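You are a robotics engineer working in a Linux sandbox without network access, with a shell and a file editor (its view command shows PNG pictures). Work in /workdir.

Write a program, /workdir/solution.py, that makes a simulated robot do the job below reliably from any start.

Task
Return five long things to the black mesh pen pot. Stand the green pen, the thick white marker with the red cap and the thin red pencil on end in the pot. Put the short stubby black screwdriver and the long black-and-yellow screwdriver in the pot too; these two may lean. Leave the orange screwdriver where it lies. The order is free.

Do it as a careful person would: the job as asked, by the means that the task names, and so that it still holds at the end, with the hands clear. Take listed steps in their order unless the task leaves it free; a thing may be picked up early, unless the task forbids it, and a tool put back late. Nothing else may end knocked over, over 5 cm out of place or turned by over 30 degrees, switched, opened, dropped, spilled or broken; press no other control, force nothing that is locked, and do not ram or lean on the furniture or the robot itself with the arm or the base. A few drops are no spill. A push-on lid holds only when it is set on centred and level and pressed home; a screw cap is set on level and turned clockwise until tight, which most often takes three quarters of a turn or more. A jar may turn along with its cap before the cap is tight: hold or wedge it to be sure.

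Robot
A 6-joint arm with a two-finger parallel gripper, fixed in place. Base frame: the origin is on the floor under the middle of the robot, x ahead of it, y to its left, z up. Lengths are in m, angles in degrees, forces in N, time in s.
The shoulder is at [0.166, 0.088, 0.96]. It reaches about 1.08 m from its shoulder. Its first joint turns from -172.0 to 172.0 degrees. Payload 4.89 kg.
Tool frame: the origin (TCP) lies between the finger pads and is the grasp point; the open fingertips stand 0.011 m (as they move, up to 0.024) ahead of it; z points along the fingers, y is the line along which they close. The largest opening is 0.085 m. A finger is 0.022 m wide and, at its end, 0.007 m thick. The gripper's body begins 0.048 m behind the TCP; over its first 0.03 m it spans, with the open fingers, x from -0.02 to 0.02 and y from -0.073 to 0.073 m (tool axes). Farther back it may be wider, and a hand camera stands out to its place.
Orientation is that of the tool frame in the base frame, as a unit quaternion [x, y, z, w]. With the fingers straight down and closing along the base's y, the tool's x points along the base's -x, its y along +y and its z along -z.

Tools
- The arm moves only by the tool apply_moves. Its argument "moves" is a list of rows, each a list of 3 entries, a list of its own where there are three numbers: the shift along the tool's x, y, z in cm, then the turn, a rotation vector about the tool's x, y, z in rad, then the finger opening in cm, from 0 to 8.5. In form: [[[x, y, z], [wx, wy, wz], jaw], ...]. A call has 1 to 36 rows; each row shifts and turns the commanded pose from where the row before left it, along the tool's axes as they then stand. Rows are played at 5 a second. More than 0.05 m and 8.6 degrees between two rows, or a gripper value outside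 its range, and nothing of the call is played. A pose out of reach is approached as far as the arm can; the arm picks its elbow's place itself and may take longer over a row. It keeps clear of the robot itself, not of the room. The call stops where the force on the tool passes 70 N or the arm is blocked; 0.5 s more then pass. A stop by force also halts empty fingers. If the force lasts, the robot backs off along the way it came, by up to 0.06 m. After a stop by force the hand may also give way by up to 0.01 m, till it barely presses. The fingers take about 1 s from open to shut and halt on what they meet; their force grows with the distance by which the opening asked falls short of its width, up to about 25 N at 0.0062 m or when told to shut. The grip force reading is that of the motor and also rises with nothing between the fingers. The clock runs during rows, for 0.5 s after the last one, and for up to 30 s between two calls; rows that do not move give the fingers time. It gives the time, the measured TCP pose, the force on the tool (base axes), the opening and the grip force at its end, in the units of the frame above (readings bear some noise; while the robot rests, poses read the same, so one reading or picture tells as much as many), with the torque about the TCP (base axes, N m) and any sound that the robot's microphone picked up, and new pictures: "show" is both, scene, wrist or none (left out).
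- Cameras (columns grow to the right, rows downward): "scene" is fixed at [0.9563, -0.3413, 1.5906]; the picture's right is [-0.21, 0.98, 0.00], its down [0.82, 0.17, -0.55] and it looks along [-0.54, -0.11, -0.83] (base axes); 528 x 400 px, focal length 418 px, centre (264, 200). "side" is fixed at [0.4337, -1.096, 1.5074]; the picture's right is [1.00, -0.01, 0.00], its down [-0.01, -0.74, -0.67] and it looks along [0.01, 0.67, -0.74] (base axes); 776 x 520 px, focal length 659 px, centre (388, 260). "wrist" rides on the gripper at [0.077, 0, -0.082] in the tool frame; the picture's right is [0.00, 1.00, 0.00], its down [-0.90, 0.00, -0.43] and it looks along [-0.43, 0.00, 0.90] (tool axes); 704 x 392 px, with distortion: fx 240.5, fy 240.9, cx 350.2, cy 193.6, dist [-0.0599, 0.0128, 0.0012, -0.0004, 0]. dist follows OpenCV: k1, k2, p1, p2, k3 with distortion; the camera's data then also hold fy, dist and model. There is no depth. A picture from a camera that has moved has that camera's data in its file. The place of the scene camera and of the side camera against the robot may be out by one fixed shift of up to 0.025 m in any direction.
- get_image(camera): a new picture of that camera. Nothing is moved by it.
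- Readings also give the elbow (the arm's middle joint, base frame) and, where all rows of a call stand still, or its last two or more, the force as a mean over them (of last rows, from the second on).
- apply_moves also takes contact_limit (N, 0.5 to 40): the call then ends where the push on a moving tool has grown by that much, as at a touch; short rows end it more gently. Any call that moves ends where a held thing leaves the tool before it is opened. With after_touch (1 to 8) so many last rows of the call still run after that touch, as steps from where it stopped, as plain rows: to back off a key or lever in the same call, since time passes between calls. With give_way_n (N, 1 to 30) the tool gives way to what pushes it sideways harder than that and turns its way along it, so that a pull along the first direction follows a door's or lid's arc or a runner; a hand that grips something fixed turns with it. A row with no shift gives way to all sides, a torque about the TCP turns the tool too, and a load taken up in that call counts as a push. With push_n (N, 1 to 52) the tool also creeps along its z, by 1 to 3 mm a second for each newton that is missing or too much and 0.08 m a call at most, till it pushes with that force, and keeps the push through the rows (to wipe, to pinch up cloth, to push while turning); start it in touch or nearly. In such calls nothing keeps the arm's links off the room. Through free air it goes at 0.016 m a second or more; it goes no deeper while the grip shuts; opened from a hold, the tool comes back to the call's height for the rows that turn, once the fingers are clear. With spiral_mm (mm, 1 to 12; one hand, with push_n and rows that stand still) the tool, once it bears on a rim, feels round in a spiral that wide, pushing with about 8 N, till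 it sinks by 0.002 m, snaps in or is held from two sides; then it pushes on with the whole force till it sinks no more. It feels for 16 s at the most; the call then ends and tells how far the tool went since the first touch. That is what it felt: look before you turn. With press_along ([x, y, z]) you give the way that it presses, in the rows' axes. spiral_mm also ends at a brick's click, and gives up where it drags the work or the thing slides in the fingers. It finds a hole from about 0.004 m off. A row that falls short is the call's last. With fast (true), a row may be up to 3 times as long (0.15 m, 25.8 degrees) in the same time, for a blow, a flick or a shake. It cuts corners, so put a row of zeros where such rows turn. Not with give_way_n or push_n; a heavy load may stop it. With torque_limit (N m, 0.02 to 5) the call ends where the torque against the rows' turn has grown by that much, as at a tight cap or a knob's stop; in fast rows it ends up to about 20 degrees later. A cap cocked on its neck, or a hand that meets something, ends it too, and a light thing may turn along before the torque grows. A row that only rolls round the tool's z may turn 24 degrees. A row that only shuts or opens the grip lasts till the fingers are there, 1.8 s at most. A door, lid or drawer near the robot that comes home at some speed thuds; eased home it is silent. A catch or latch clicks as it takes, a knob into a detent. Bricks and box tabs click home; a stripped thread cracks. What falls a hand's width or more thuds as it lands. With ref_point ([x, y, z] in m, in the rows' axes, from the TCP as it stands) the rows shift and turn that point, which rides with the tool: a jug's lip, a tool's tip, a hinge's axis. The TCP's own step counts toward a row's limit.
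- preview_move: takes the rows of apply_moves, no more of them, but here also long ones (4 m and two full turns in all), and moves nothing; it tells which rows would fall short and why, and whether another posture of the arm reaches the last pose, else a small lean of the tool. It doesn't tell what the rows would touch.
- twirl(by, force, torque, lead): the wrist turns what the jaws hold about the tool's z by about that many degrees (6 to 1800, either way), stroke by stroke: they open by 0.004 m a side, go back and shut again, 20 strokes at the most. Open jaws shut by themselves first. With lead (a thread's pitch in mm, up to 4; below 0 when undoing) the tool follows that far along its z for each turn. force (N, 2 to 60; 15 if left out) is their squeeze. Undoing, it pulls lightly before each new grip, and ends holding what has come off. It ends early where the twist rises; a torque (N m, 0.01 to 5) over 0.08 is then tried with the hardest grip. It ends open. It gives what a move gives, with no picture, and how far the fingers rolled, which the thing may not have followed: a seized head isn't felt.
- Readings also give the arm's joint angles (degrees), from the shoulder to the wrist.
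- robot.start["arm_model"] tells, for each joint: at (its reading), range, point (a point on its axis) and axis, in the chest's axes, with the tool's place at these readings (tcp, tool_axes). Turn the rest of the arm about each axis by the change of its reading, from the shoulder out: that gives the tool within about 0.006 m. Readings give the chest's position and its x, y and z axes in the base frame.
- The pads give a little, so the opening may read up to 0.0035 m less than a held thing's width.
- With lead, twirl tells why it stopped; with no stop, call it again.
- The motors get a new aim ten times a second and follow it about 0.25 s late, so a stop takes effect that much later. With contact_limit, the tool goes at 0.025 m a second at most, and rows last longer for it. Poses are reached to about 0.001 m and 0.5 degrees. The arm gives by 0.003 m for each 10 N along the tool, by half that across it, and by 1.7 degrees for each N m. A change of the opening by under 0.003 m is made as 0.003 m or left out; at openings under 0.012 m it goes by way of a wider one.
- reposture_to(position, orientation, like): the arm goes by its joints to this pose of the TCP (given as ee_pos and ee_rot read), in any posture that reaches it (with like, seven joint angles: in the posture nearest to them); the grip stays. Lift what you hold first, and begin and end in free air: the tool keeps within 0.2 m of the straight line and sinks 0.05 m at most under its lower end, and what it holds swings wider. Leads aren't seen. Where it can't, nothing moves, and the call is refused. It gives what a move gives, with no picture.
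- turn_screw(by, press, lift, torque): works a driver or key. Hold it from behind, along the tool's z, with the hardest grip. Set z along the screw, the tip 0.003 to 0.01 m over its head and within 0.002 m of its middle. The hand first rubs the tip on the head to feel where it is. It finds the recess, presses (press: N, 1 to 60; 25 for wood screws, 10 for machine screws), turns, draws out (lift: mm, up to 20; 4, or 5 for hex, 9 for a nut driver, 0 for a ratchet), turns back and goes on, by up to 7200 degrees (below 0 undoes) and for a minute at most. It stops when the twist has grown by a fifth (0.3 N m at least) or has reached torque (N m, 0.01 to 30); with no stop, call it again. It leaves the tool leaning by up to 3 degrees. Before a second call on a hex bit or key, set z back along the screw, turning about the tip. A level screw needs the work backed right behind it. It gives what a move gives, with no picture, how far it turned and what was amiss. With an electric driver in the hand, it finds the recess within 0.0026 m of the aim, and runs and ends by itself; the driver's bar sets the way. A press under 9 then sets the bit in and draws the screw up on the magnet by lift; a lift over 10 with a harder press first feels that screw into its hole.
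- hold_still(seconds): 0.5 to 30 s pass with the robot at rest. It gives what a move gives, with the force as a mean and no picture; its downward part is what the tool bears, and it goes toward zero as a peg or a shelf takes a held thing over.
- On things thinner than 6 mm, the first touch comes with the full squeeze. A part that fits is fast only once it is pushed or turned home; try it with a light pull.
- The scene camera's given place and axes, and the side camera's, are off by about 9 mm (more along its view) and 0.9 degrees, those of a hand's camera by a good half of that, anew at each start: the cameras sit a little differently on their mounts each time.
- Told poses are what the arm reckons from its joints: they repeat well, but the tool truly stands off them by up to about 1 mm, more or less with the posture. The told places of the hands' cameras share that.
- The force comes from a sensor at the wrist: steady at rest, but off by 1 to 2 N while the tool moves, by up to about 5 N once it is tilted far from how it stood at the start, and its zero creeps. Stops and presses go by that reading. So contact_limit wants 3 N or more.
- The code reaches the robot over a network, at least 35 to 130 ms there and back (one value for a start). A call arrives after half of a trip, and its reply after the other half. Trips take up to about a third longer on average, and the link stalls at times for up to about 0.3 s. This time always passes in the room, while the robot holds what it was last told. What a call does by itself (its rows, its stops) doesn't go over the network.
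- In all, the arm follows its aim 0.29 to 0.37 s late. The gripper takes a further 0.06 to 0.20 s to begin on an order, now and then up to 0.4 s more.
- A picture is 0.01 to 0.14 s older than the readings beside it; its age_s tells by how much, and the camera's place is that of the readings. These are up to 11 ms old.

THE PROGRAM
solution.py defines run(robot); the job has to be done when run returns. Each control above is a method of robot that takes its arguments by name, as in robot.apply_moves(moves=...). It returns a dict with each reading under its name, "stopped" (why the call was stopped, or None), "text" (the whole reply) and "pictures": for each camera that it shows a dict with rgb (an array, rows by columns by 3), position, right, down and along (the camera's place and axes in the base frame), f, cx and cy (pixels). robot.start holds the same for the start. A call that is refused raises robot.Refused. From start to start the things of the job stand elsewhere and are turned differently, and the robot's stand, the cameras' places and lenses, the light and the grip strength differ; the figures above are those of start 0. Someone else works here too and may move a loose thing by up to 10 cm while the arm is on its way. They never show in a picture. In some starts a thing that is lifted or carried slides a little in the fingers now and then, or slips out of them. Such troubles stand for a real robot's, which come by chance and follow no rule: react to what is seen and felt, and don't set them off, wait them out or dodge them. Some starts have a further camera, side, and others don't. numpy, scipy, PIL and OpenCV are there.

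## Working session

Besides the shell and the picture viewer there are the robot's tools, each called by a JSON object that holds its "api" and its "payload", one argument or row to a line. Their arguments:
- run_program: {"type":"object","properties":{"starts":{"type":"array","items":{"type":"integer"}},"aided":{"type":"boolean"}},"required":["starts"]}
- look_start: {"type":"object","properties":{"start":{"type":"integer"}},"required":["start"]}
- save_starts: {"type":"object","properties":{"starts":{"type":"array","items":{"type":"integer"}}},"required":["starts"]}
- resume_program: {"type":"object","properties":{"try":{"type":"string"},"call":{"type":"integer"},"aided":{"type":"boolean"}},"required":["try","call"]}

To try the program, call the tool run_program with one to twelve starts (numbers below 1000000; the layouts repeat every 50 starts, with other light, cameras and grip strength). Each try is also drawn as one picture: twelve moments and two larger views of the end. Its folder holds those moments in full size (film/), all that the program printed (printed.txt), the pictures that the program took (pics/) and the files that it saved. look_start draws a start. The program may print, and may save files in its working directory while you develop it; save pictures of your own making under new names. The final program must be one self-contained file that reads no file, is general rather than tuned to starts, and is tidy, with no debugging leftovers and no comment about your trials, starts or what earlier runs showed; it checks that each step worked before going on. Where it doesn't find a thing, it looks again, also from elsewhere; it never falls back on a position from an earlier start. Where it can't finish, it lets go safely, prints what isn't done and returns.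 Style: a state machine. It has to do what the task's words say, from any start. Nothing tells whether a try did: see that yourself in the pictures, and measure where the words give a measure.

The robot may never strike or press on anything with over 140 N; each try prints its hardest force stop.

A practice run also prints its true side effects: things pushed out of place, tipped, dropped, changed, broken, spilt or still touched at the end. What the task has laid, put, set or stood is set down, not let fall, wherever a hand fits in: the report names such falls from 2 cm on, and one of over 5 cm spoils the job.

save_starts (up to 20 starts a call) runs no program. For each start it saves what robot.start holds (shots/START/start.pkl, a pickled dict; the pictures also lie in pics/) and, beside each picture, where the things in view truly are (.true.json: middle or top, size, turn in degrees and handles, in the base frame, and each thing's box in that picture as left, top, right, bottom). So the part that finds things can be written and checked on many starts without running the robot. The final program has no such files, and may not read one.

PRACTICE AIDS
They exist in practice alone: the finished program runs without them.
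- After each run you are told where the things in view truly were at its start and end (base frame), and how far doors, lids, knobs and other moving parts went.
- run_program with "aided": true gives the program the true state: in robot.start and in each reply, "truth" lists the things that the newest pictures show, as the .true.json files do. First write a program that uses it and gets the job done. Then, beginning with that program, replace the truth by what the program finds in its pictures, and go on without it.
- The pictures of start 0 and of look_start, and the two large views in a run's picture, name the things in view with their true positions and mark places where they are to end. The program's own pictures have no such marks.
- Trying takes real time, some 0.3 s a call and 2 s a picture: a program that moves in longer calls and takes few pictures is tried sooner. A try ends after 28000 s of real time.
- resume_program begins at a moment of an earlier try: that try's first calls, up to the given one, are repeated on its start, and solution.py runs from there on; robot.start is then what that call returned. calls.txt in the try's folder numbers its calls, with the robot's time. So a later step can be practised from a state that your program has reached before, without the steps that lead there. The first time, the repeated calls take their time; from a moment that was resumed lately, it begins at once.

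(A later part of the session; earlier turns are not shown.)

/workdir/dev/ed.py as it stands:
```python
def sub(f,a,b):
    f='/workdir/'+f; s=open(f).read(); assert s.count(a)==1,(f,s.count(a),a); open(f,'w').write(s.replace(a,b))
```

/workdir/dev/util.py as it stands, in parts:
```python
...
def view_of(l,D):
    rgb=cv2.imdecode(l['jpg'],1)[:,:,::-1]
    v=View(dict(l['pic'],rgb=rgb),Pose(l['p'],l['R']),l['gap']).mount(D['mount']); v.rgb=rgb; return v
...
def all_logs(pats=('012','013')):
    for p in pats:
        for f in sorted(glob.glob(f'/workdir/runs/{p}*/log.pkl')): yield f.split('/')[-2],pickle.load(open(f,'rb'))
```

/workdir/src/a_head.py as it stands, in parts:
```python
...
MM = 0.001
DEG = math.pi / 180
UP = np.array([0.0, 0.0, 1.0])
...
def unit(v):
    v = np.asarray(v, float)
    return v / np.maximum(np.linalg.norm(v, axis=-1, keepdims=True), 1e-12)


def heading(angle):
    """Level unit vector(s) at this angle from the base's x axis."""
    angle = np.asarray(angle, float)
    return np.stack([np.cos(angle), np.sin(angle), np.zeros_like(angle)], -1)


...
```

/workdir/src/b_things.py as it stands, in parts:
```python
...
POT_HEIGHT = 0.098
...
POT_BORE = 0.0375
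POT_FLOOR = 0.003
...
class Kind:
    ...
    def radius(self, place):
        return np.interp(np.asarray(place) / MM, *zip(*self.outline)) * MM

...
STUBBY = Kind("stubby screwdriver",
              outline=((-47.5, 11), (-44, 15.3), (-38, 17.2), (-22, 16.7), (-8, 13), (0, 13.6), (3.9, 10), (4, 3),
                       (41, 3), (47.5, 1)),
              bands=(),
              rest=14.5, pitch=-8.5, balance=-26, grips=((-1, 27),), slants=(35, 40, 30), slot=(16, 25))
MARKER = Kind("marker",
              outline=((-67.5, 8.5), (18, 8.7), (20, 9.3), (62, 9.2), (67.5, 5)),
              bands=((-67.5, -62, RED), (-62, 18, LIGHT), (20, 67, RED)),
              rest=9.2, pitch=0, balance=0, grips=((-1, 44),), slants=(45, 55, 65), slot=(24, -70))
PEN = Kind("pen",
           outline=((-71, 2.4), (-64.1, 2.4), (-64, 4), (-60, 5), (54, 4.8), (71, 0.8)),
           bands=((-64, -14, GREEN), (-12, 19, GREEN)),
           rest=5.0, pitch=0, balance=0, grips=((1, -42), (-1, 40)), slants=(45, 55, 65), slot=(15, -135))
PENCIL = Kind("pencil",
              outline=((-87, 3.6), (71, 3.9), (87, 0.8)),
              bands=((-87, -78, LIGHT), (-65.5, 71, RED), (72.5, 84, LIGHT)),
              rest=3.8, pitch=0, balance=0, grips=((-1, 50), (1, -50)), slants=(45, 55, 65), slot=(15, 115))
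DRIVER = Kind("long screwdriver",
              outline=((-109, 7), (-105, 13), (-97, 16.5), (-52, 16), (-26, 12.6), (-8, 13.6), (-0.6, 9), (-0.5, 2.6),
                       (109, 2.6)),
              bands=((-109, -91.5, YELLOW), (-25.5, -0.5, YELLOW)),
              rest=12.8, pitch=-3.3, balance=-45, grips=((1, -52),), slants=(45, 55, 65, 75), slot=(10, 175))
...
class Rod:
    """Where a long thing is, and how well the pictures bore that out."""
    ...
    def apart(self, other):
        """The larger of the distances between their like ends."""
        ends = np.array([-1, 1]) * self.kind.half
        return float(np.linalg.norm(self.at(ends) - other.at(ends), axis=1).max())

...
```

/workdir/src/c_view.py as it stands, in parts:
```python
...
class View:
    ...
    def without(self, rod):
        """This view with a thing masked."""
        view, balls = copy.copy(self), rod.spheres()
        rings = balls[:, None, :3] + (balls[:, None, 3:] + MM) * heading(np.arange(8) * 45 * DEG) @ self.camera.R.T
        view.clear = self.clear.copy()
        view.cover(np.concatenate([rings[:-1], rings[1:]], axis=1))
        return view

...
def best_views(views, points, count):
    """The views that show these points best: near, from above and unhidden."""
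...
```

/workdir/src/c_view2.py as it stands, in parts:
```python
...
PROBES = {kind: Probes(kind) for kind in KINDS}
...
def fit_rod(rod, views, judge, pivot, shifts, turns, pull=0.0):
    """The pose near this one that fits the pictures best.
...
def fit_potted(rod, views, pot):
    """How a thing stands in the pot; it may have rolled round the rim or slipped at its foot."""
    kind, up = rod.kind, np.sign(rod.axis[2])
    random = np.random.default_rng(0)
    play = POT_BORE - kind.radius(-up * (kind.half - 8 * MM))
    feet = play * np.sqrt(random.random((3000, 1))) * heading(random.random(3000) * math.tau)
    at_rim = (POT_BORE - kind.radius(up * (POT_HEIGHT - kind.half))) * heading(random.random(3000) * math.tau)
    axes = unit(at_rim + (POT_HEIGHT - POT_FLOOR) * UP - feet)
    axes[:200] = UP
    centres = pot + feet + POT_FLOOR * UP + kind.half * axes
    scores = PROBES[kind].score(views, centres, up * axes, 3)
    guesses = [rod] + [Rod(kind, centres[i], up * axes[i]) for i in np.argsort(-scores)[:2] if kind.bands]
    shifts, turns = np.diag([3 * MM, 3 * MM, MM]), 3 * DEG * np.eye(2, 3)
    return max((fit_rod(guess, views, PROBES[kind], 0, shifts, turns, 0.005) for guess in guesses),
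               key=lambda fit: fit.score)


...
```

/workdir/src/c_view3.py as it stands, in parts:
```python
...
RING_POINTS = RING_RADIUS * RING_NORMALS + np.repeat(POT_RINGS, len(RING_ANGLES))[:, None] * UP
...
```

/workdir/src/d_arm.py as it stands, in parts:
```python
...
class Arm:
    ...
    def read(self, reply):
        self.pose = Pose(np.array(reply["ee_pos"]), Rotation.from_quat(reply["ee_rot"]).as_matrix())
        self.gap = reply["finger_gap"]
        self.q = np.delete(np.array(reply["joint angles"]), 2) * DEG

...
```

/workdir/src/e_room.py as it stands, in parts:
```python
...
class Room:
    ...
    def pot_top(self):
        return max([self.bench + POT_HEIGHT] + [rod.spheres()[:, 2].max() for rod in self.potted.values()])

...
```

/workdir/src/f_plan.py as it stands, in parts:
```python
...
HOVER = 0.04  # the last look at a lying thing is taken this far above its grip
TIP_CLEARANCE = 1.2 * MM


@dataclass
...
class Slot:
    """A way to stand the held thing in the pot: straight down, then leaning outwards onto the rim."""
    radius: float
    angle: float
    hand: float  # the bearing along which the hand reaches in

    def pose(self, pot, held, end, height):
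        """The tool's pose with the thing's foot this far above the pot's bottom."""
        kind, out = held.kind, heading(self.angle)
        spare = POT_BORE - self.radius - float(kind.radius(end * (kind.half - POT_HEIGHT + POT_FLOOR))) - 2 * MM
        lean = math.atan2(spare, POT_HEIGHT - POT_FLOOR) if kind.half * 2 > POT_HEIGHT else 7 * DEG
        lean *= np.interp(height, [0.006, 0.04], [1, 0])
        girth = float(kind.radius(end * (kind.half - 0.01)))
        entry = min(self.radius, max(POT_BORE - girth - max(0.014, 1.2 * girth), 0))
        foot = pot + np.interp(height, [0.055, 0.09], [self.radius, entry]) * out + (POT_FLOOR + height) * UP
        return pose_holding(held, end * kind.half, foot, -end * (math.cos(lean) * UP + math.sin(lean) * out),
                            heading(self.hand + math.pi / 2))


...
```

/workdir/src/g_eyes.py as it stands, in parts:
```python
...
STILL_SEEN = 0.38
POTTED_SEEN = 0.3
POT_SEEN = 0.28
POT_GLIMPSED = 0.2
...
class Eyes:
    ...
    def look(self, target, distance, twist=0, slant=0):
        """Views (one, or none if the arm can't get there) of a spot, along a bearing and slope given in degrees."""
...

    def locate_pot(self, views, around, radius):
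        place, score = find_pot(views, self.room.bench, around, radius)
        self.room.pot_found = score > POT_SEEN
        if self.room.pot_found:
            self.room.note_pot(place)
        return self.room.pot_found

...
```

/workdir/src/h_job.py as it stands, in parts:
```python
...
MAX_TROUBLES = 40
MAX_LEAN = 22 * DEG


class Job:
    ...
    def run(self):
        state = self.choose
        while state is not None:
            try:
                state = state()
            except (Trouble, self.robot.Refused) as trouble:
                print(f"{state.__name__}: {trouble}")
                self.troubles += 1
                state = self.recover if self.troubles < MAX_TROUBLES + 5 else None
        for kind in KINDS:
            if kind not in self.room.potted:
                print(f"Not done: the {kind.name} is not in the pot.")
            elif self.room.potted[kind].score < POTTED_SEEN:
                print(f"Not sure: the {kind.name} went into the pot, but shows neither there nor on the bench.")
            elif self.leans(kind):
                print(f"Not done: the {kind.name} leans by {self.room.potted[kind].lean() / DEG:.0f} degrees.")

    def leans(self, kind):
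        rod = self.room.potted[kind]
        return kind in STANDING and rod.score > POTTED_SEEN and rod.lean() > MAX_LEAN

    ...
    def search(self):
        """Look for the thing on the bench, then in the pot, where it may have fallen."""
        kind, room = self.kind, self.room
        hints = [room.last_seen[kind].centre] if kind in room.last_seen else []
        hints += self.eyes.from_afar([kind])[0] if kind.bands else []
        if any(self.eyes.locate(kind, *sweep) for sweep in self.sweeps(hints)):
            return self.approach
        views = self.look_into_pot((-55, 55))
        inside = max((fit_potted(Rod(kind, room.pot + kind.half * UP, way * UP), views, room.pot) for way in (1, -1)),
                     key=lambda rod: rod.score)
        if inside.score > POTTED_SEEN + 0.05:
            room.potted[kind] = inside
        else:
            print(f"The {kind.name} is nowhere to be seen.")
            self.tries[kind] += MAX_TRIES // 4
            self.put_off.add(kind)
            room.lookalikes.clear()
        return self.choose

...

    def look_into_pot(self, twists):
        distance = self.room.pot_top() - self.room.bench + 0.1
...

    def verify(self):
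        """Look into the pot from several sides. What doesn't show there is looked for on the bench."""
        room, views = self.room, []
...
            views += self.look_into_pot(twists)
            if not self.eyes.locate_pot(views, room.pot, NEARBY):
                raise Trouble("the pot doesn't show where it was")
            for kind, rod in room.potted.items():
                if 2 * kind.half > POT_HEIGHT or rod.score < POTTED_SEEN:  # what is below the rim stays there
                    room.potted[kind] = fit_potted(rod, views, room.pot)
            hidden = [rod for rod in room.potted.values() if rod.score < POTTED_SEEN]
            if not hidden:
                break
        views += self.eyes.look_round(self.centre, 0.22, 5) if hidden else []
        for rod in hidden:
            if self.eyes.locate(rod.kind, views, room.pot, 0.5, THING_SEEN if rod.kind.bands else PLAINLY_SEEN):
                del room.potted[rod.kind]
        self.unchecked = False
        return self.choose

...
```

```bash
cd /workdir && python3 - <<'E'
exec(open('/workdir/dev/ed.py').read())
f='src/c_view2.py'
sub(f,"""    feet = play * np.sqrt(random.random((3000, 1))) * heading(random.random(3000) * math.tau)
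    at_rim = (POT_BORE - kind.radius(up * (POT_HEIGHT - kind.half))) * heading(random.random(3000) * math.tau)
    axes = unit(at_rim + (POT_HEIGHT - POT_FLOOR) * UP - feet)
    axes[:200] = UP
""","""    feet, at_rim = (np.minimum(spread * np.sqrt(random.random((7000, 1))), 1) * heading(random.random(7000) * math.tau)
                    for spread in (1.1, 2))
    feet, at_rim = play * feet, (POT_BORE - kind.radius(up * (POT_HEIGHT - kind.half))) * at_rim
    axes = unit(at_rim + (POT_HEIGHT - POT_FLOOR) * UP - feet)
    axes[:200] = UP
""")
sub(f,"np.argsort(-scores)[:2] if kind.bands]","np.argsort(-scores)[:3]]")
sub(f,"""    return max((fit_rod(guess, views, PROBES[kind], 0, shifts, turns, 0.005) for guess in guesses),
               key=lambda fit: fit.score)
""","""    fits = [fit_rod(guess, views, PROBES[kind], 0, shifts, turns, 0.005) for guess in guesses]
    return max(fits, key=lambda fit: fit.score - min(4 * fit.apart(rod), 0.03 if kind.bands else 0.15))
""")
f='src/g_eyes.py'
sub(f,"POTTED_SEEN = 0.3\n","POTTED_SEEN = {STUBBY: 0.25, MARKER: 0.3, PEN: 0.18, PENCIL: 0.26, DRIVER: 0.22}\n")
f='src/h_job.py'
sub(f,"elif self.room.potted[kind].score < POTTED_SEEN:","elif self.room.potted[kind].score < POTTED_SEEN[kind]:")
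sub(f,"rod.score > POTTED_SEEN and rod.lean()","rod.score > POTTED_SEEN[kind] and rod.lean()")
sub(f,"inside.score > POTTED_SEEN + 0.05","inside.score > POTTED_SEEN[kind] + 0.1")
sub(f,"views = self.look_into_pot((-55, 55))","views = self.look_into_pot(FIRST_LOOKS)")
sub(f,"MAX_LEAN = 22 * DEG\n","MAX_LEAN = 22 * DEG\nFIRST_LOOKS, FURTHER_LOOKS = ((-60, 40), (0, 5), (60, 40)), ((100, 35), (0, 45), (-100, 35))  # bearings and slopes\n")
sub(f,"""    def look_into_pot(self, twists):
        distance = self.room.pot_top() - self.room.bench + 0.1
        return [view for twist in twists for view in self.eyes.look(self.room.pot + 0.07 * UP, distance, twist, 40)]
""","""    def look_into_pot(self, looks):
        distance = self.room.pot_top() - self.room.bench + 0.1
        return [view for look in looks for view in self.eyes.look(self.room.pot + 0.07 * UP, distance, *look)]
""")
sub(f,"""        for twists in ((-55, 55), (100, 0, -100)):
            views += self.look_into_pot(twists)
""","""        for looks in (FIRST_LOOKS, FURTHER_LOOKS):
            views += self.look_into_pot(looks)
""")
sub(f,"""            for kind, rod in room.potted.items():
                if 2 * kind.half > POT_HEIGHT or rod.score < POTTED_SEEN:  # what is below the rim stays there
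                    room.potted[kind] = fit_potted(rod, views, room.pot)
            hidden = [rod for rod in room.potted.values() if rod.score < POTTED_SEEN]
""","""            hidden = self.eyes.track_potted(views)
""")
sub('src/g_eyes.py','''    def locate_pot(''','''    def track_potted(self, views):
        """Find how the things in the pot stand, the thick ones first. Returns those that don't show."""
        potted = self.room.potted
        for kind in filter(potted.get, (DRIVER, MARKER, PENCIL, PEN, STUBBY)):
            if kind is not STUBBY or len(potted) == 1 or potted[kind].score == 0:  # later it is hidden by the rest
                potted[kind] = fit_potted(potted[kind], views, self.room.pot)
            if kind in (DRIVER, MARKER):
                views = [view.without(potted[kind]) for view in views]
        return [rod for kind, rod in potted.items() if rod.score < POTTED_SEEN[kind]]

    def locate_pot(''')
f='src/b_things.py'
sub(f,"slot=(16, 25)","slot=(17.5, 18)"); sub(f,"slot=(24, -70)","slot=(22, -78)"); sub(f,"slot=(15, -135)","slot=(14, -135)"); sub(f,"slot=(15, 115)","slot=(16, 118)")
sub(f,"grips=((1, -42), (-1, 40))","grips=((-1, 40), (1, -42))")
f='src/f_plan.py'
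sub(f,"""        spare = POT_BORE - self.radius - float(kind.radius(end * (kind.half - POT_HEIGHT + POT_FLOOR))) - 2 * MM
        lean = math.atan2(spare, POT_HEIGHT - POT_FLOOR) if kind.half * 2 > POT_HEIGHT else 7 * DEG
        lean *= np.interp(height, [0.006, 0.04], [1, 0])
""","""        spare = POT_BORE - RIM_BERTH - self.radius - float(kind.radius(end * (kind.half - POT_HEIGHT + POT_FLOOR)))
        lean = 0 if kind.radius(end * kind.half) > 8 * MM else math.atan2(spare, POT_HEIGHT - POT_FLOOR)
        lean *= np.interp(height, [0, 0.04], [1, 0])
""")
sub(f,"straight down, then leaning outwards onto the rim.","straight down, leaning out at the end unless its foot is broad.")
sub(f,"TIP_CLEARANCE = 1.2 * MM\n","TIP_CLEARANCE = 1.2 * MM\nRIM_BERTH = 5 * MM  # so that a clip doesn't catch on the rim\n")
E
cat > /tmp/t.py <<'E'
exec(open('/workdir/dev/util.py').read())
o=[]
for name,D in all_logs(['015']):
    vs=[view_of(l,D) for l in D['log'] if l['state']=='survey']; l=next(l for l in D['log'] if l['state']=='carry'); 
    vs=best_views(vs,l['pot']+RING_POINTS,3); o.append([round(fit_potted(Rod(STUBBY,l['pot']+(STUBBY.half+POT_FLOOR)*UP+0.017*heading(1.),w*UP),vs,l['pot']).score,2) for w in(1,-1)])
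print(o)
E
python3 /tmp/t.py; sh dev/mk.sh
```

```text
[[0.31, 0.09], [0.35, 0.23], [0.31, 0.2], [0.18, 0.28], [0.19, 0.06], [0.26, 0.27]]
```

{"api": "run_program", "payload": {
  "starts": [18,19,20,21,22,23],
  "aided": true
}}

```text
start 18: the program ran to its end; ended at 492 s after 242 calls; force stops 0; side effects: none; picture: runs/016_start18/film.png
truly, at the start (base frame, m): pen middle [0.862, -0.372, 0.755], turned 53.0 degrees; pen pot middle [0.337, -0.757, 0.799], turned -174.0 degrees; marker pen middle [0.825, -0.473, 0.759], turned 8.0 degrees; pencil middle [0.601, -0.381, 0.754], turned 72.0 degrees; stubby screwdriver middle [0.39, -0.534, 0.766], turned 104.0 degrees; flat screwdriver middle [0.403, -0.637, 0.765], turned 12.0 degrees
truly, at the end (base frame, m): pen middle [0.326, -0.732, 0.824], turned -75.0 degrees; pen pot middle [0.337, -0.757, 0.799], turned -174.0 degrees; marker pen middle [0.315, -0.757, 0.821], turned -74.0 degrees; pencil middle [0.359, -0.735, 0.839], turned 42.0 degrees; stubby screwdriver middle [0.346, -0.768, 0.801], turned 118.0 degrees; flat screwdriver middle [0.403, -0.637, 0.765], turned 12.0 degrees; parts scale middle [0.19, -0.77, 0.759], turned 180.0 degrees; parts scale tare button middle [0.135, -0.684, 0.769], slid to -0.0 (shut 0.0, open 0.002); blue backup stick middle [0.637, -0.825, 0.754], turned -70.0 degrees
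truly, parts that move: Alt Gr key slides from 0 (shut) to 2 (open) mm: -0 at the start, -0 to -0 on the way, -0 at the end; space bar slides from 0 (shut) to 2 (open) mm: -0 at the start, -0 to -0 on the way, -0 at the end; right Ctrl key slides from 0 (shut) to 2 (open) mm: -0 at the start, -0 to -0 on the way, -0 at the end; Alt key slides from 0 (shut) to 2 (open) mm: -0 at the start, -0 to -0 on the way, -0 at the end; M key slides from 0 (shut) to 2 (open) mm: -0 at the start, -0 to -0 on the way, -0 at the end; N key slides from 0 (shut) to 2 (open) mm: -0 at the start, -0 to -0 on the way, -0 at the end; Comma key slides from 0 (shut) to 2 (open) mm: -0 at the start, -0 to -0 on the way, -0 at the end; B key slides from 0 (shut) to 2 (open) mm: -0 at the start, -0 to -0 on the way, -0 at the end
Not done: the long screwdriver is not in the pot.

start 19: the program ran to its end; ended at 366 s after 185 calls; force stops 0; side effects: none; picture: runs/016_start19/film.png
truly, at the start (base frame, m): pen middle [0.575, -0.456, 0.755], turned 123.0 degrees; pen pot middle [0.406, -0.709, 0.799], turned -33.0 degrees; marker pen middle [0.75, -0.39, 0.759], turned 109.0 degrees; pencil middle [0.521, -0.595, 0.754], turned -18.0 degrees; stubby screwdriver middle [0.474, -0.399, 0.766], turned -84.0 degrees; flat screwdriver middle [0.29, -0.592, 0.765], turned 99.0 degrees
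truly, at the end (base frame, m): pen middle [0.387, -0.689, 0.825], turned -45.0 degrees; pen pot middle [0.406, -0.709, 0.799], turned -33.0 degrees; marker pen middle [0.383, -0.714, 0.821], turned -68.0 degrees; pencil middle [0.423, -0.682, 0.839], turned -111.0 degrees; stubby screwdriver middle [0.416, -0.719, 0.801], turned 124.0 degrees; flat screwdriver middle [0.399, -0.673, 0.859], turned -98.0 degrees; parts scale middle [0.14, -0.72, 0.759], turned 180.0 degrees; cross screwdriver middle [0.338, -0.935, 0.765], turned -94.0 degrees; pliers middle [0.201, -0.902, 0.758], turned 168.0 degrees; parts scale tare button middle [0.085, -0.634, 0.769], slid to -0.0 (shut 0.0, open 0.002); blue backup stick middle [0.587, -0.775, 0.754], turned -70.0 degrees; orange rescue stick middle [0.577, -0.822, 0.754], turned -105.0 degrees; red power slider middle [0.45, -0.99, 0.783], slid to 0.011 (shut 0.0, open 0.011); white data plug at the switch middle [0.515, -0.926, 0.765], turned -180.0 degrees; insulating tape middle [0.265, -1.015, 0.759], turned 180.0 degrees; empty tape core middle [0.2, -1.0, 0.759], turned 180.0 degrees
truly, parts that move: right arrow key slides from 0 (shut) to 2 (open) mm: -0 at the start, -0 to -0 on the way, -0 at the end; down arrow key slides from 0 (shut) to 2 (open) mm: -0 at the start, -0 to -0 on the way, -0 at the end; right Ctrl key slides from 0 (shut) to 2 (open) mm: -0 at the start, -0 to -0 on the way, -0 at the end; right Shift key slides from 0 (shut) to 2 (open) mm: -0 at the start, -0 to -0 on the way, -0 at the end; Alt Gr key slides from 0 (shut) to 2 (open) mm: -0 at the start, -0 to -0 on the way, -0 at the end; Slash key slides from 0 (shut) to 2 (open) mm: -0 at the start, -0 to -0 on the way, -0 at the end; left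 arrow key slides from 0 (shut) to 2 (open) mm: -0 at the start, -0 to -0 on the way, -0 at the end; up arrow key slides from 0 (shut) to 2 (open) mm: -0 at the start, -0 to -0 on the way, -0 at the end
take: stopped in row 6: the held thing left the tool; the commanded pose is now the measured one

start 20: the program ran to its end; ended at 390 s after 197 calls; force stops 0; side effects: none; picture: runs/016_start20/film.png
truly, at the start (base frame, m): pen middle [0.31, 0.757, 0.755], turned 146.0 degrees; pen pot middle [0.711, 0.283, 0.799], turned -146.0 degrees; marker pen middle [0.313, 0.585, 0.759], turned 146.0 degrees; pencil middle [0.457, 0.435, 0.754], turned -104.0 degrees; stubby screwdriver middle [0.289, 0.275, 0.766], turned 121.0 degrees; flat screwdriver middle [0.499, 0.255, 0.765], turned 180.0 degrees; parts scale tare button middle [0.584, 0.035, 0.769], slid to -0.0 (shut 0.0, open 0.002); nut middle [0.598, -0.098, 0.768], turned -90.0 degrees; nut middle [0.63, -0.124, 0.768], turned -65.0 degrees; steel parts dish middle [0.61, -0.12, 0.771], turned -90.0 degrees; nut middle [0.594, -0.142, 0.768], turned -40.0 degrees; parts scale middle [0.67, 0.09, 0.759], turned -90.0 degrees; sponge middle [0.75, -0.135, 0.766]
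truly, at the end (base frame, m): pen middle [0.695, 0.269, 0.821], turned -153.0 degrees; pen pot middle [0.712, 0.284, 0.799], turned -146.0 degrees; marker pen middle [0.725, 0.262, 0.821], turned 62.0 degrees; pencil middle [0.687, 0.302, 0.839], turned 149.0 degrees; stubby screwdriver middle [0.724, 0.292, 0.801], turned -147.0 degrees; flat screwdriver middle [0.673, 0.277, 0.858], turned 5.0 degrees; blue backup stick middle [0.725, 0.537, 0.754], turned 20.0 degrees; cross screwdriver middle [0.885, 0.288, 0.765], turned -4.0 degrees; orange rescue stick middle [0.772, 0.527, 0.754], turned -15.0 degrees; red power slider middle [0.94, 0.4, 0.783], slid to 0.011 (shut 0.0, open 0.011); network switch middle [0.923, 0.45, 0.765], turned -90.0 degrees; pliers middle [0.852, 0.151, 0.758], turned -102.0 degrees; spare drive middle [0.738, 0.6, 0.751], turned -66.0 degrees; memory card middle [0.678, 0.604, 0.751], turned -108.0 degrees; memory card middle [0.628, 0.598, 0.751], turned -50.0 degrees; parts scale middle [0.67, 0.09, 0.759], turned -90.0 degrees
truly, parts that move: parts scale tare button slides from 0 (shut) to 2 (open) mm: -0 at the start, -0 to -0 on the way, -0 at the end; left arrow key slides from 0 (shut) to 2 (open) mm: -0 at the start, -0 to -0 on the way, -0 at the end; right Ctrl key slides from 0 (shut) to 2 (open) mm: -0 at the start, -0 to -0 on the way, -0 at the end; down arrow key slides from 0 (shut) to 2 (open) mm: -0 at the start, -0 to -0 on the way, -0 at the end; Alt Gr key slides from 0 (shut) to 2 (open) mm: -0 at the start, -0 to -0 on the way, -0 at the end; right arrow key slides from 0 (shut) to 2 (open) mm: -0 at the start, -0 to -0 on the way, -0 at the end; space bar slides from 0 (shut) to 2 (open) mm: -0 at the start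, -0 to -0 on the way, -0 at the end; full stop key slides from 0 (shut) to 2 (open) mm: -0 at the start, -0 to -0 on the way, -0 at the end
carry: stopped in row 5: the held thing left the tool; the commanded pose is now the measured one

start 21: the program ran to its end; ended at 365 s after 202 calls; force stops 0; side effects: none; picture: runs/016_start21/film.png
truly, at the start (base frame, m): pen middle [0.816, -0.544, 0.755], turned 2.0 degrees; pen pot middle [0.464, -0.849, 0.799], turned -13.0 degrees; marker pen middle [0.516, -0.378, 0.759], turned 169.0 degrees; pencil middle [0.54, -0.485, 0.754], turned 1.0 degrees; stubby screwdriver middle [0.381, -0.543, 0.766], turned -15.0 degrees; flat screwdriver middle [0.3, -0.635, 0.765], turned -180.0 degrees; parts scale tare button middle [0.085, -0.684, 0.769], slid to -0.0 (shut 0.0, open 0.002)
truly, at the end (base frame, m): pen middle [0.447, -0.833, 0.824], turned -36.0 degrees; pen pot middle [0.466, -0.852, 0.799], turned -12.0 degrees; marker pen middle [0.446, -0.861, 0.821], turned -121.0 degrees; pencil middle [0.486, -0.828, 0.839], turned 49.0 degrees; stubby screwdriver middle [0.477, -0.864, 0.801], turned 141.0 degrees; flat screwdriver middle [0.463, -0.814, 0.858], turned -103.0 degrees; cross screwdriver middle [0.338, -0.985, 0.765], turned -94.0 degrees; red power slider middle [0.45, -1.04, 0.783], slid to 0.011 (shut 0.0, open 0.011); white data plug at the switch middle [0.515, -0.976, 0.765], turned -180.0 degrees; pliers middle [0.201, -0.952, 0.758], turned 168.0 degrees; orange rescue stick middle [0.577, -0.872, 0.754], turned -105.0 degrees; network switch middle [0.5, -1.023, 0.765], turned -180.0 degrees; blue backup stick middle [0.587, -0.825, 0.754], turned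 -70.0 degrees; bolt middle [0.333, -1.201, 1.008], turned 175.0 degrees; parts scale middle [0.14, -0.77, 0.759], turned 180.0 degrees; insulating tape middle [0.265, -1.065, 0.759], turned 180.0 degrees
truly, parts that move: parts scale tare button slides from 0 (shut) to 2 (open) mm: -0 at the start, -0 to -0 on the way, -0 at the end; right Ctrl key slides from 0 (shut) to 2 (open) mm: -0 at the start, -0 to -0 on the way, -0 at the end; Alt Gr key slides from 0 (shut) to 2 (open) mm: -0 at the start, -0 to -0 on the way, -0 at the end; space bar slides from 0 (shut) to 2 (open) mm: -0 at the start, -0 to -0 on the way, -0 at the end; full stop key slides from 0 (shut) to 2 (open) mm: -0 at the start, -0 to -0 on the way, -0 at the end; Slash key slides from 0 (shut) to 2 (open) mm: -0 at the start, -0 to -0 on the way, -0 at the end; Comma key slides from 0 (shut) to 2 (open) mm: -0 at the start, -0 to -0 on the way, -0 at the end; M key slides from 0 (shut) to 2 (open) mm: -0 at the start, -0 to -0 on the way, -0 at the end
take: stopped in row 5: the held thing left the tool; the commanded pose is now the measured one
carry: stopped in row 15: the held thing left the tool; the commanded pose is now the measured one

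start 22: the program ran to its end; ended at 541 s after 277 calls; force stops 0; side effects: none; picture: runs/016_start22/film.png
truly, at the start (base frame, m): pen middle [0.673, -0.434, 0.755], turned -136.0 degrees; pen pot middle [0.574, -0.675, 0.799], turned -175.0 degrees; marker pen middle [0.667, -0.512, 0.759], turned -178.0 degrees; pencil middle [0.334, -0.476, 0.754], turned -171.0 degrees; stubby screwdriver middle [0.421, -0.344, 0.766], turned -113.0 degrees; flat screwdriver middle [0.415, -0.642, 0.765], turned -72.0 degrees; parts scale tare button middle [0.085, -0.634, 0.769], slid to -0.0 (shut 0.0, open 0.002); parts scale middle [0.14, -0.72, 0.759], turned 180.0 degrees
truly, at the end (base frame, m): pen middle [0.547, -0.664, 0.824], turned 166.0 degrees; pen pot middle [0.574, -0.675, 0.799], turned -175.0 degrees; marker pen middle [0.559, -0.691, 0.821], turned 144.0 degrees; pencil middle [0.587, -0.647, 0.838], turned -103.0 degrees; stubby screwdriver middle [0.586, -0.687, 0.801], turned 156.0 degrees; flat screwdriver middle [0.552, -0.642, 0.857], turned -72.0 degrees; blue backup stick middle [0.587, -0.775, 0.754], turned -70.0 degrees; orange rescue stick middle [0.577, -0.822, 0.754], turned -105.0 degrees; memory card middle [0.648, -0.678, 0.751], turned -140.0 degrees; memory card middle [0.654, -0.728, 0.751], turned 162.0 degrees; spare drive middle [0.65, -0.788, 0.751], turned -156.0 degrees; brass spacer middle [0.643, -0.847, 0.753], turned -75.0 degrees; white data plug at the switch middle [0.515, -0.926, 0.765], turned -180.0 degrees; brass spacer middle [0.665, -0.832, 0.753], turned -20.0 degrees; brass spacer middle [0.628, -0.875, 0.753], turned -118.0 degrees; brass spacer middle [0.662, -0.862,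 0.753], turned -160.0 degrees
truly, parts that move: parts scale tare button slides from 0 (shut) to 2 (open) mm: -0 at the start, -0 to -0 on the way, -0 at the end; right Shift key slides from 0 (shut) to 2 (open) mm: -0 at the start, -0 to -0 on the way, -0 at the end; right Ctrl key slides from 0 (shut) to 2 (open) mm: -0 at the start, -0 to -0 on the way, -0 at the end; Slash key slides from 0 (shut) to 2 (open) mm: -0 at the start, -0 to -0 on the way, -0 at the end; Enter key slides from 0 (shut) to 2 (open) mm: -0 at the start, -0 to -0 on the way, -0 at the end; Quote key slides from 0 (shut) to 2 (open) mm: -0 at the start, -0 to -0 on the way, -0 at the end; right arrow key slides from 0 (shut) to 2 (open) mm: -0 at the start, -0 to -0 on the way, -0 at the end; down arrow key slides from 0 (shut) to 2 (open) mm: -0 at the start, -0 to -0 on the way, -0 at the end
take: stopped in row 5: the held thing left the tool; the commanded pose is now the measured one
carry: stopped in row 17: the held thing left the tool; the commanded pose is now the measured one
take: stopped in row 5: the held thing left the tool; the commanded pose is now the measured one

start 23: the program ran to its end; ended at 274 s after 142 calls; force stops 0; side effects: none; picture: runs/016_start23/film.png
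truly, at the start (base frame, m): pen middle [0.774, -0.324, 0.755], turned 51.0 degrees; pen pot middle [0.409, -0.761, 0.799], turned 71.0 degrees; marker pen middle [0.62, -0.343, 0.759], turned -2.0 degrees; pencil middle [0.398, -0.394, 0.754], turned -44.0 degrees; stubby screwdriver middle [0.428, -0.597, 0.766], turned -23.0 degrees; flat screwdriver middle [0.286, -0.606, 0.765], turned 76.0 degrees
truly, at the end (base frame, m): pen middle [0.386, -0.748, 0.824], turned 140.0 degrees; pen pot middle [0.409, -0.762, 0.799], turned 72.0 degrees; marker pen middle [0.389, -0.774, 0.822], turned -134.0 degrees; pencil middle [0.432, -0.74, 0.839], turned 50.0 degrees; stubby screwdriver middle [0.428, -0.597, 0.766], turned -23.0 degrees; flat screwdriver middle [0.401, -0.725, 0.847], turned -65.0 degrees; cross screwdriver middle [0.338, -0.935, 0.765], turned -94.0 degrees; parts scale middle [0.14, -0.72, 0.759], turned 180.0 degrees; pliers middle [0.201, -0.902, 0.758], turned 168.0 degrees; parts scale tare button middle [0.085, -0.634, 0.769], slid to -0.0 (shut 0.0, open 0.002); red power slider middle [0.45, -0.99, 0.783], slid to 0.011 (shut 0.0, open 0.011); white data plug at the switch middle [0.515, -0.926, 0.765], turned -180.0 degrees; insulating tape middle [0.265, -1.015, 0.759], turned 180.0 degrees; orange rescue stick middle [0.577, -0.822, 0.754], turned -105.0 degrees; blue backup stick middle [0.587, -0.775, 0.754], turned -70.0 degrees; network switch middle [0.5, -0.973, 0.765], turned -180.0 degrees
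truly, parts that move: left arrow key slides from 0 (shut) to 2 (open) mm: -0 at the start, -0 to -0 on the way, -0 at the end; down arrow key slides from 0 (shut) to 2 (open) mm: -0 at the start, -0 to -0 on the way, -0 at the end; right arrow key slides from 0 (shut) to 2 (open) mm: -0 at the start, -0 to -0 on the way, -0 at the end; right Ctrl key slides from 0 (shut) to 2 (open) mm: -0 at the start, -0 to -0 on the way, -0 at the end; Alt Gr key slides from 0 (shut) to 2 (open) mm: -0 at the start, -0 to -0 on the way, -0 at the end; up arrow key slides from 0 (shut) to 2 (open) mm: -0 at the start, -0 to -0 on the way, -0 at the end; Slash key slides from 0 (shut) to 2 (open) mm: -0 at the start, -0 to -0 on the way, -0 at the end; parts scale tare button slides from 0 (shut) to 2 (open) mm: -0 at the start, -0 to -0 on the way, -0 at the end
approach: there is no way to take the stubby screwdriver
approach: there is no way to take the stubby screwdriver
approach: there is no way to take the stubby screwdriver
approach: there is no way to take the stubby screwdriver
approach: there is no way to take the stubby screwdriver
approach: there is no way to take the stubby screwdriver
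approach: there is no way to take the stubby screwdriver
approach: there is no way to take the stubby screwdriver
approach: there is no way to take the stubby screwdriver
approach: there is no way to take the stubby screwdriver
approach: there is no way to take the stubby screwdriver
approach: there is no way to take the stubby screwdriver
approach: there is no way to take the stubby screwdriver
approach: there is no way to take the stubby screwdriver
Not done: the stubby screwdriver is not in the pot.
```

```bash
cd /workdir && ls && wc -l src/*.py && head -c 3000 runs/016_start18/trace.txt && echo ------- && head -c 3000 runs/016_start23/trace.txt
```

```text
dev
pics
runs
shots
solution.py
src
start0
   79 src/a_head.py
  101 src/b_things.py
   36 src/b_things2.py
  140 src/c_view.py
  231 src/c_view2.py
  132 src/c_view3.py
  125 src/d_arm.py
  129 src/e_room.py
  157 src/f_plan.py
  111 src/g_eyes.py
  314 src/h_job.py
 1555 total
  20    38 survey   locate_pot ok 0.68 err [2. 3.]
  20    38 survey   locate drvr 0.68 [ 0.404 -0.635] err 1 2 -2 yaw -0
  20    38 survey   locate pncl 0.82 [ 0.602 -0.377] err 5 -0 -0 yaw 1
  20    38 survey   locate pen 0.68 [ 0.862 -0.368] err 4 2 0 yaw 0
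  20    38 survey   locate mark 0.79 [ 0.826 -0.469] err 2 3 0 yaw -0
  20    38 survey   locate stub 0.75 [ 0.391 -0.531] err 3 -2 -1 yaw 2
  20    38 survey   bench 0.7502 mount [-0.6  3.2  5.7 -1.6  4.8 -4. ]
  22    53 approach locate stub 0.73 [ 0.39  -0.529] err 4 -2 -1 yaw 1
  25    58 approach locate stub 0.64 [ 0.391 -0.53 ] err 4 -2 -1 yaw 1
  26    60 approach stub end 1 slant 90 potting 0 -> take
  28    66 take       touch dz -3.7 F [0.1, -1.0, 0.8]
  31    70 take     slant 90 place -26 gap 35.4
  34    81 lay        touch z 23 F [-0.3, -1.0, 0.7]
  40    93 approach locate stub 0.68 [ 0.389 -0.527] err 5 1 -1 yaw -0
  43    98 approach locate stub 0.62 [ 0.384 -0.533] err -3 -0 -2 yaw 1
  44   100 approach stub end -1 slant 35 potting 1 -> take
  46   105 take       touch dz -1.4 F [0.9, -1.6, 3.8]
  49   110 take     slant 35 place 27 gap 6.1
  51   114 carry    locate_pot ok 0.77 err [2. 3.]
  51   114 carry    slot r 18 az 18 hand 20 -> insert
  54   119 insert   pot_strayed ok 0.00 err [2. 3.]
  56   128 insert     touch foot [  9. -15.  -3.] F [0.8, -3.1, 1.7]
  56   128 insert   -> release
  67   145 verify   locate_pot ok 0.72 err [1. 2.]
  67   145 verify     stub 0.43 lean 4 az 66 err -3 0 -1 yaw -130 true 7
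  69   152 approach locate mark 0.83 [ 0.826 -0.47 ] err 2 3 0 yaw -0
  72   157 approach locate mark 0.75 [ 0.746 -0.483] err 2 3 0 yaw -1
  72   157 approach mark end 1 slant 90 potting 0 -> recover
  75   162 approach locate mark 0.79 [ 0.746 -0.482] err 2 3 0 yaw -0
  78   167 approach locate mark 0.81 [ 0.746 -0.483] err 2 3 0 yaw -0
  79   168 approach mark end 1 slant 90 potting 0 -> take
  81   173 take       touch dz -2.4 F [-0.4, -1.0, 1.8]
  84   178 take     slant 90 place 0 gap 16.3
  87   188 lay        touch z 24 F [-0.5, -0.8, 0.9]
  93   200 approach locate mark 0.84 [ 0.717 -0.451] err 3 3 0 yaw 0
  96   205 approach locate mark 0.84 [ 0.717 -0.451] err 3 3 0 yaw -0
  97   206 approach mark end -1 slant 45 potting 1 -> take
  99   212 take       touch dz -2.1 F [-0.2, -1.2, 3.5]
 102   216 take     slant 45 place 44 gap 20.1
 104   221 carry    locate_pot ok 0.74 err [2. 3.]
 104   221 carry    slot r 22 az -93 hand 0 -> insert
 107   226 insert   pot_strayed ok 0.00 err [2. 3.]
 109   233 insert     touch foot [-22.  -3.   5.] F [0.8, -2.2, 2.5]
 109   233 insert   -> release
 120   250 verify   locate_pot ok 0.67 err [1. 2.]
 120   250 verify     stub 0.43 lean 4 az 66 err -3 0 -1 yaw -130 true 7
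 120   250 verify     mark 0.68 lean 1 az -5 err 2 3 2 yaw 7 true 1
 122   257 approach locate pen 0.68 [ 0.862 -0.367] err 4 3 0 yaw 1
 125   263 approach locate pen 0.79 [ 0.862 -0.368] err 3 2 0 yaw 1
 126   264 approach pen end 1 slant 45 potting -------
  20    36 survey   locate_pot ok 0.77 err [-0. -2.]
  20    36 survey   locate drvr 0.66 [ 0.286 -0.61 ] err -3 -1 -2 yaw -0
  20    36 survey   locate pncl 0.86 [ 0.398 -0.398] err 3 -3 0 yaw 0
  20    36 survey   locate pen 0.68 [ 0.773 -0.325] err -1 -0 1 yaw 0
  20    36 survey   locate mark 0.81 [ 0.62  -0.346] err 0 -3 1 yaw -1
  20    36 survey   locate stub 0.60 [ 0.591 -0.952] err -339 -189 -52 yaw 109
  20    36 survey   bench 0.7505 mount [ 3.9 -0.5 -8.1 -5.3 -2.   8.7]
  20    36 approach TROUBLE stub Trouble('there is no way to take the stubby screwdriver') gap 85.1 at [ 0.495 -0.482  0.963]
  22    51 approach locate mark 0.85 [ 0.621 -0.345] err 1 -2 1 yaw 0
  25    56 approach locate mark 0.87 [ 0.621 -0.344] err 1 -1 1 yaw -0
  26    57 approach mark end -1 slant 45 potting 1 -> take
  28    62 take       touch dz -2.3 F [-0.2, 0.2, 0.7]
  31    66 take     slant 45 place 44 gap 20.1
  33    70 carry    locate_pot ok 0.77 err [-1. -2.]
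  33    70 carry    slot r 22 az -78 hand 0 -> insert
  36    75 insert   pot_strayed ok 0.00 err [-1. -2.]
  38    82 insert     touch foot [-19. -11.   2.] F [-0.9, -0.6, 3.1]
  38    82 insert   -> release
  49    99 verify   locate_pot ok 0.68 err [-1. -2.]
  49    99 verify     mark 0.53 lean 0 az -19 err 2 0 -2 yaw -23 true 0
  49    99 approach TROUBLE stub Trouble('there is no way to take the stubby screwdriver') gap 30.0 at [ 0.363 -0.757  0.977]
  51   105 approach locate pen 0.69 [ 0.774 -0.325] err -1 -1 1 yaw 0
  54   110 approach locate pen 0.75 [ 0.774 -0.325] err -1 -0 1 yaw 0
  55   111 approach pen end -1 slant 45 potting 1 -> take
  57   116 take       touch dz -1.5 F [0.3, 0.2, 1.9]
  60   120 take     slant 45 place 40 gap 8.7
  62   125 carry    locate_pot ok 0.66 err [-0. -2.]
  62   125 carry    slot r 14 az -135 hand 0 -> insert
  65   130 insert   pot_strayed ok 0.00 err [-0. -2.]
  67   138 insert     touch foot [-12.   8.   0.] F [-0.7, -0.7, 4.2]
  67   138 insert   -> release
  78   154 verify   locate_pot ok 0.66 err [-1. -2.]
  78   154 verify     mark 0.41 lean 4 az -14 err 2 1 -0 yaw -18 true 0
  78   154 verify     pen 0.40 lean 11 az -156 err 1 0 3 yaw -5 true 10
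  78   154 approach TROUBLE stub Trouble('there is no way to take the stubby screwdriver') gap 18.6 at [ 0.361 -0.758  0.98 ]
  80   159 approach locate pncl 0.88 [ 0.398 -0.398] err 3 -3 0 yaw 0
  83   164 approach locate pncl 0.56 [ 0.46  -0.438] err -8 -6 0 yaw 0
  83   164 approach pncl end -1 slant 45 potting 1 -> recover
  86   168 approach locate pncl 0.87 [ 0.47  -0.444] err 3 -3 0 yaw 0
  89   172 approach locate pncl 0.91 [ 0.47  -0.444] err 3 -3 0 yaw 0
  90   174 approach pncl end -1 slant 45 potting 1 -> take
  92   179 take       touch dz -1.8 F [-0.7, 1.1, -0.5]
  95   183 take     slant 45 place 50 gap 7.6
  97   186 carry    locate_pot ok 0.56 err [-0. -3.]
  97   186 carry    slot r 16 az 118 hand 0 -> insert
 100   191 insert   pot_strayed ok 0.00 err [-0. -3.]
 102   199 insert     t
```

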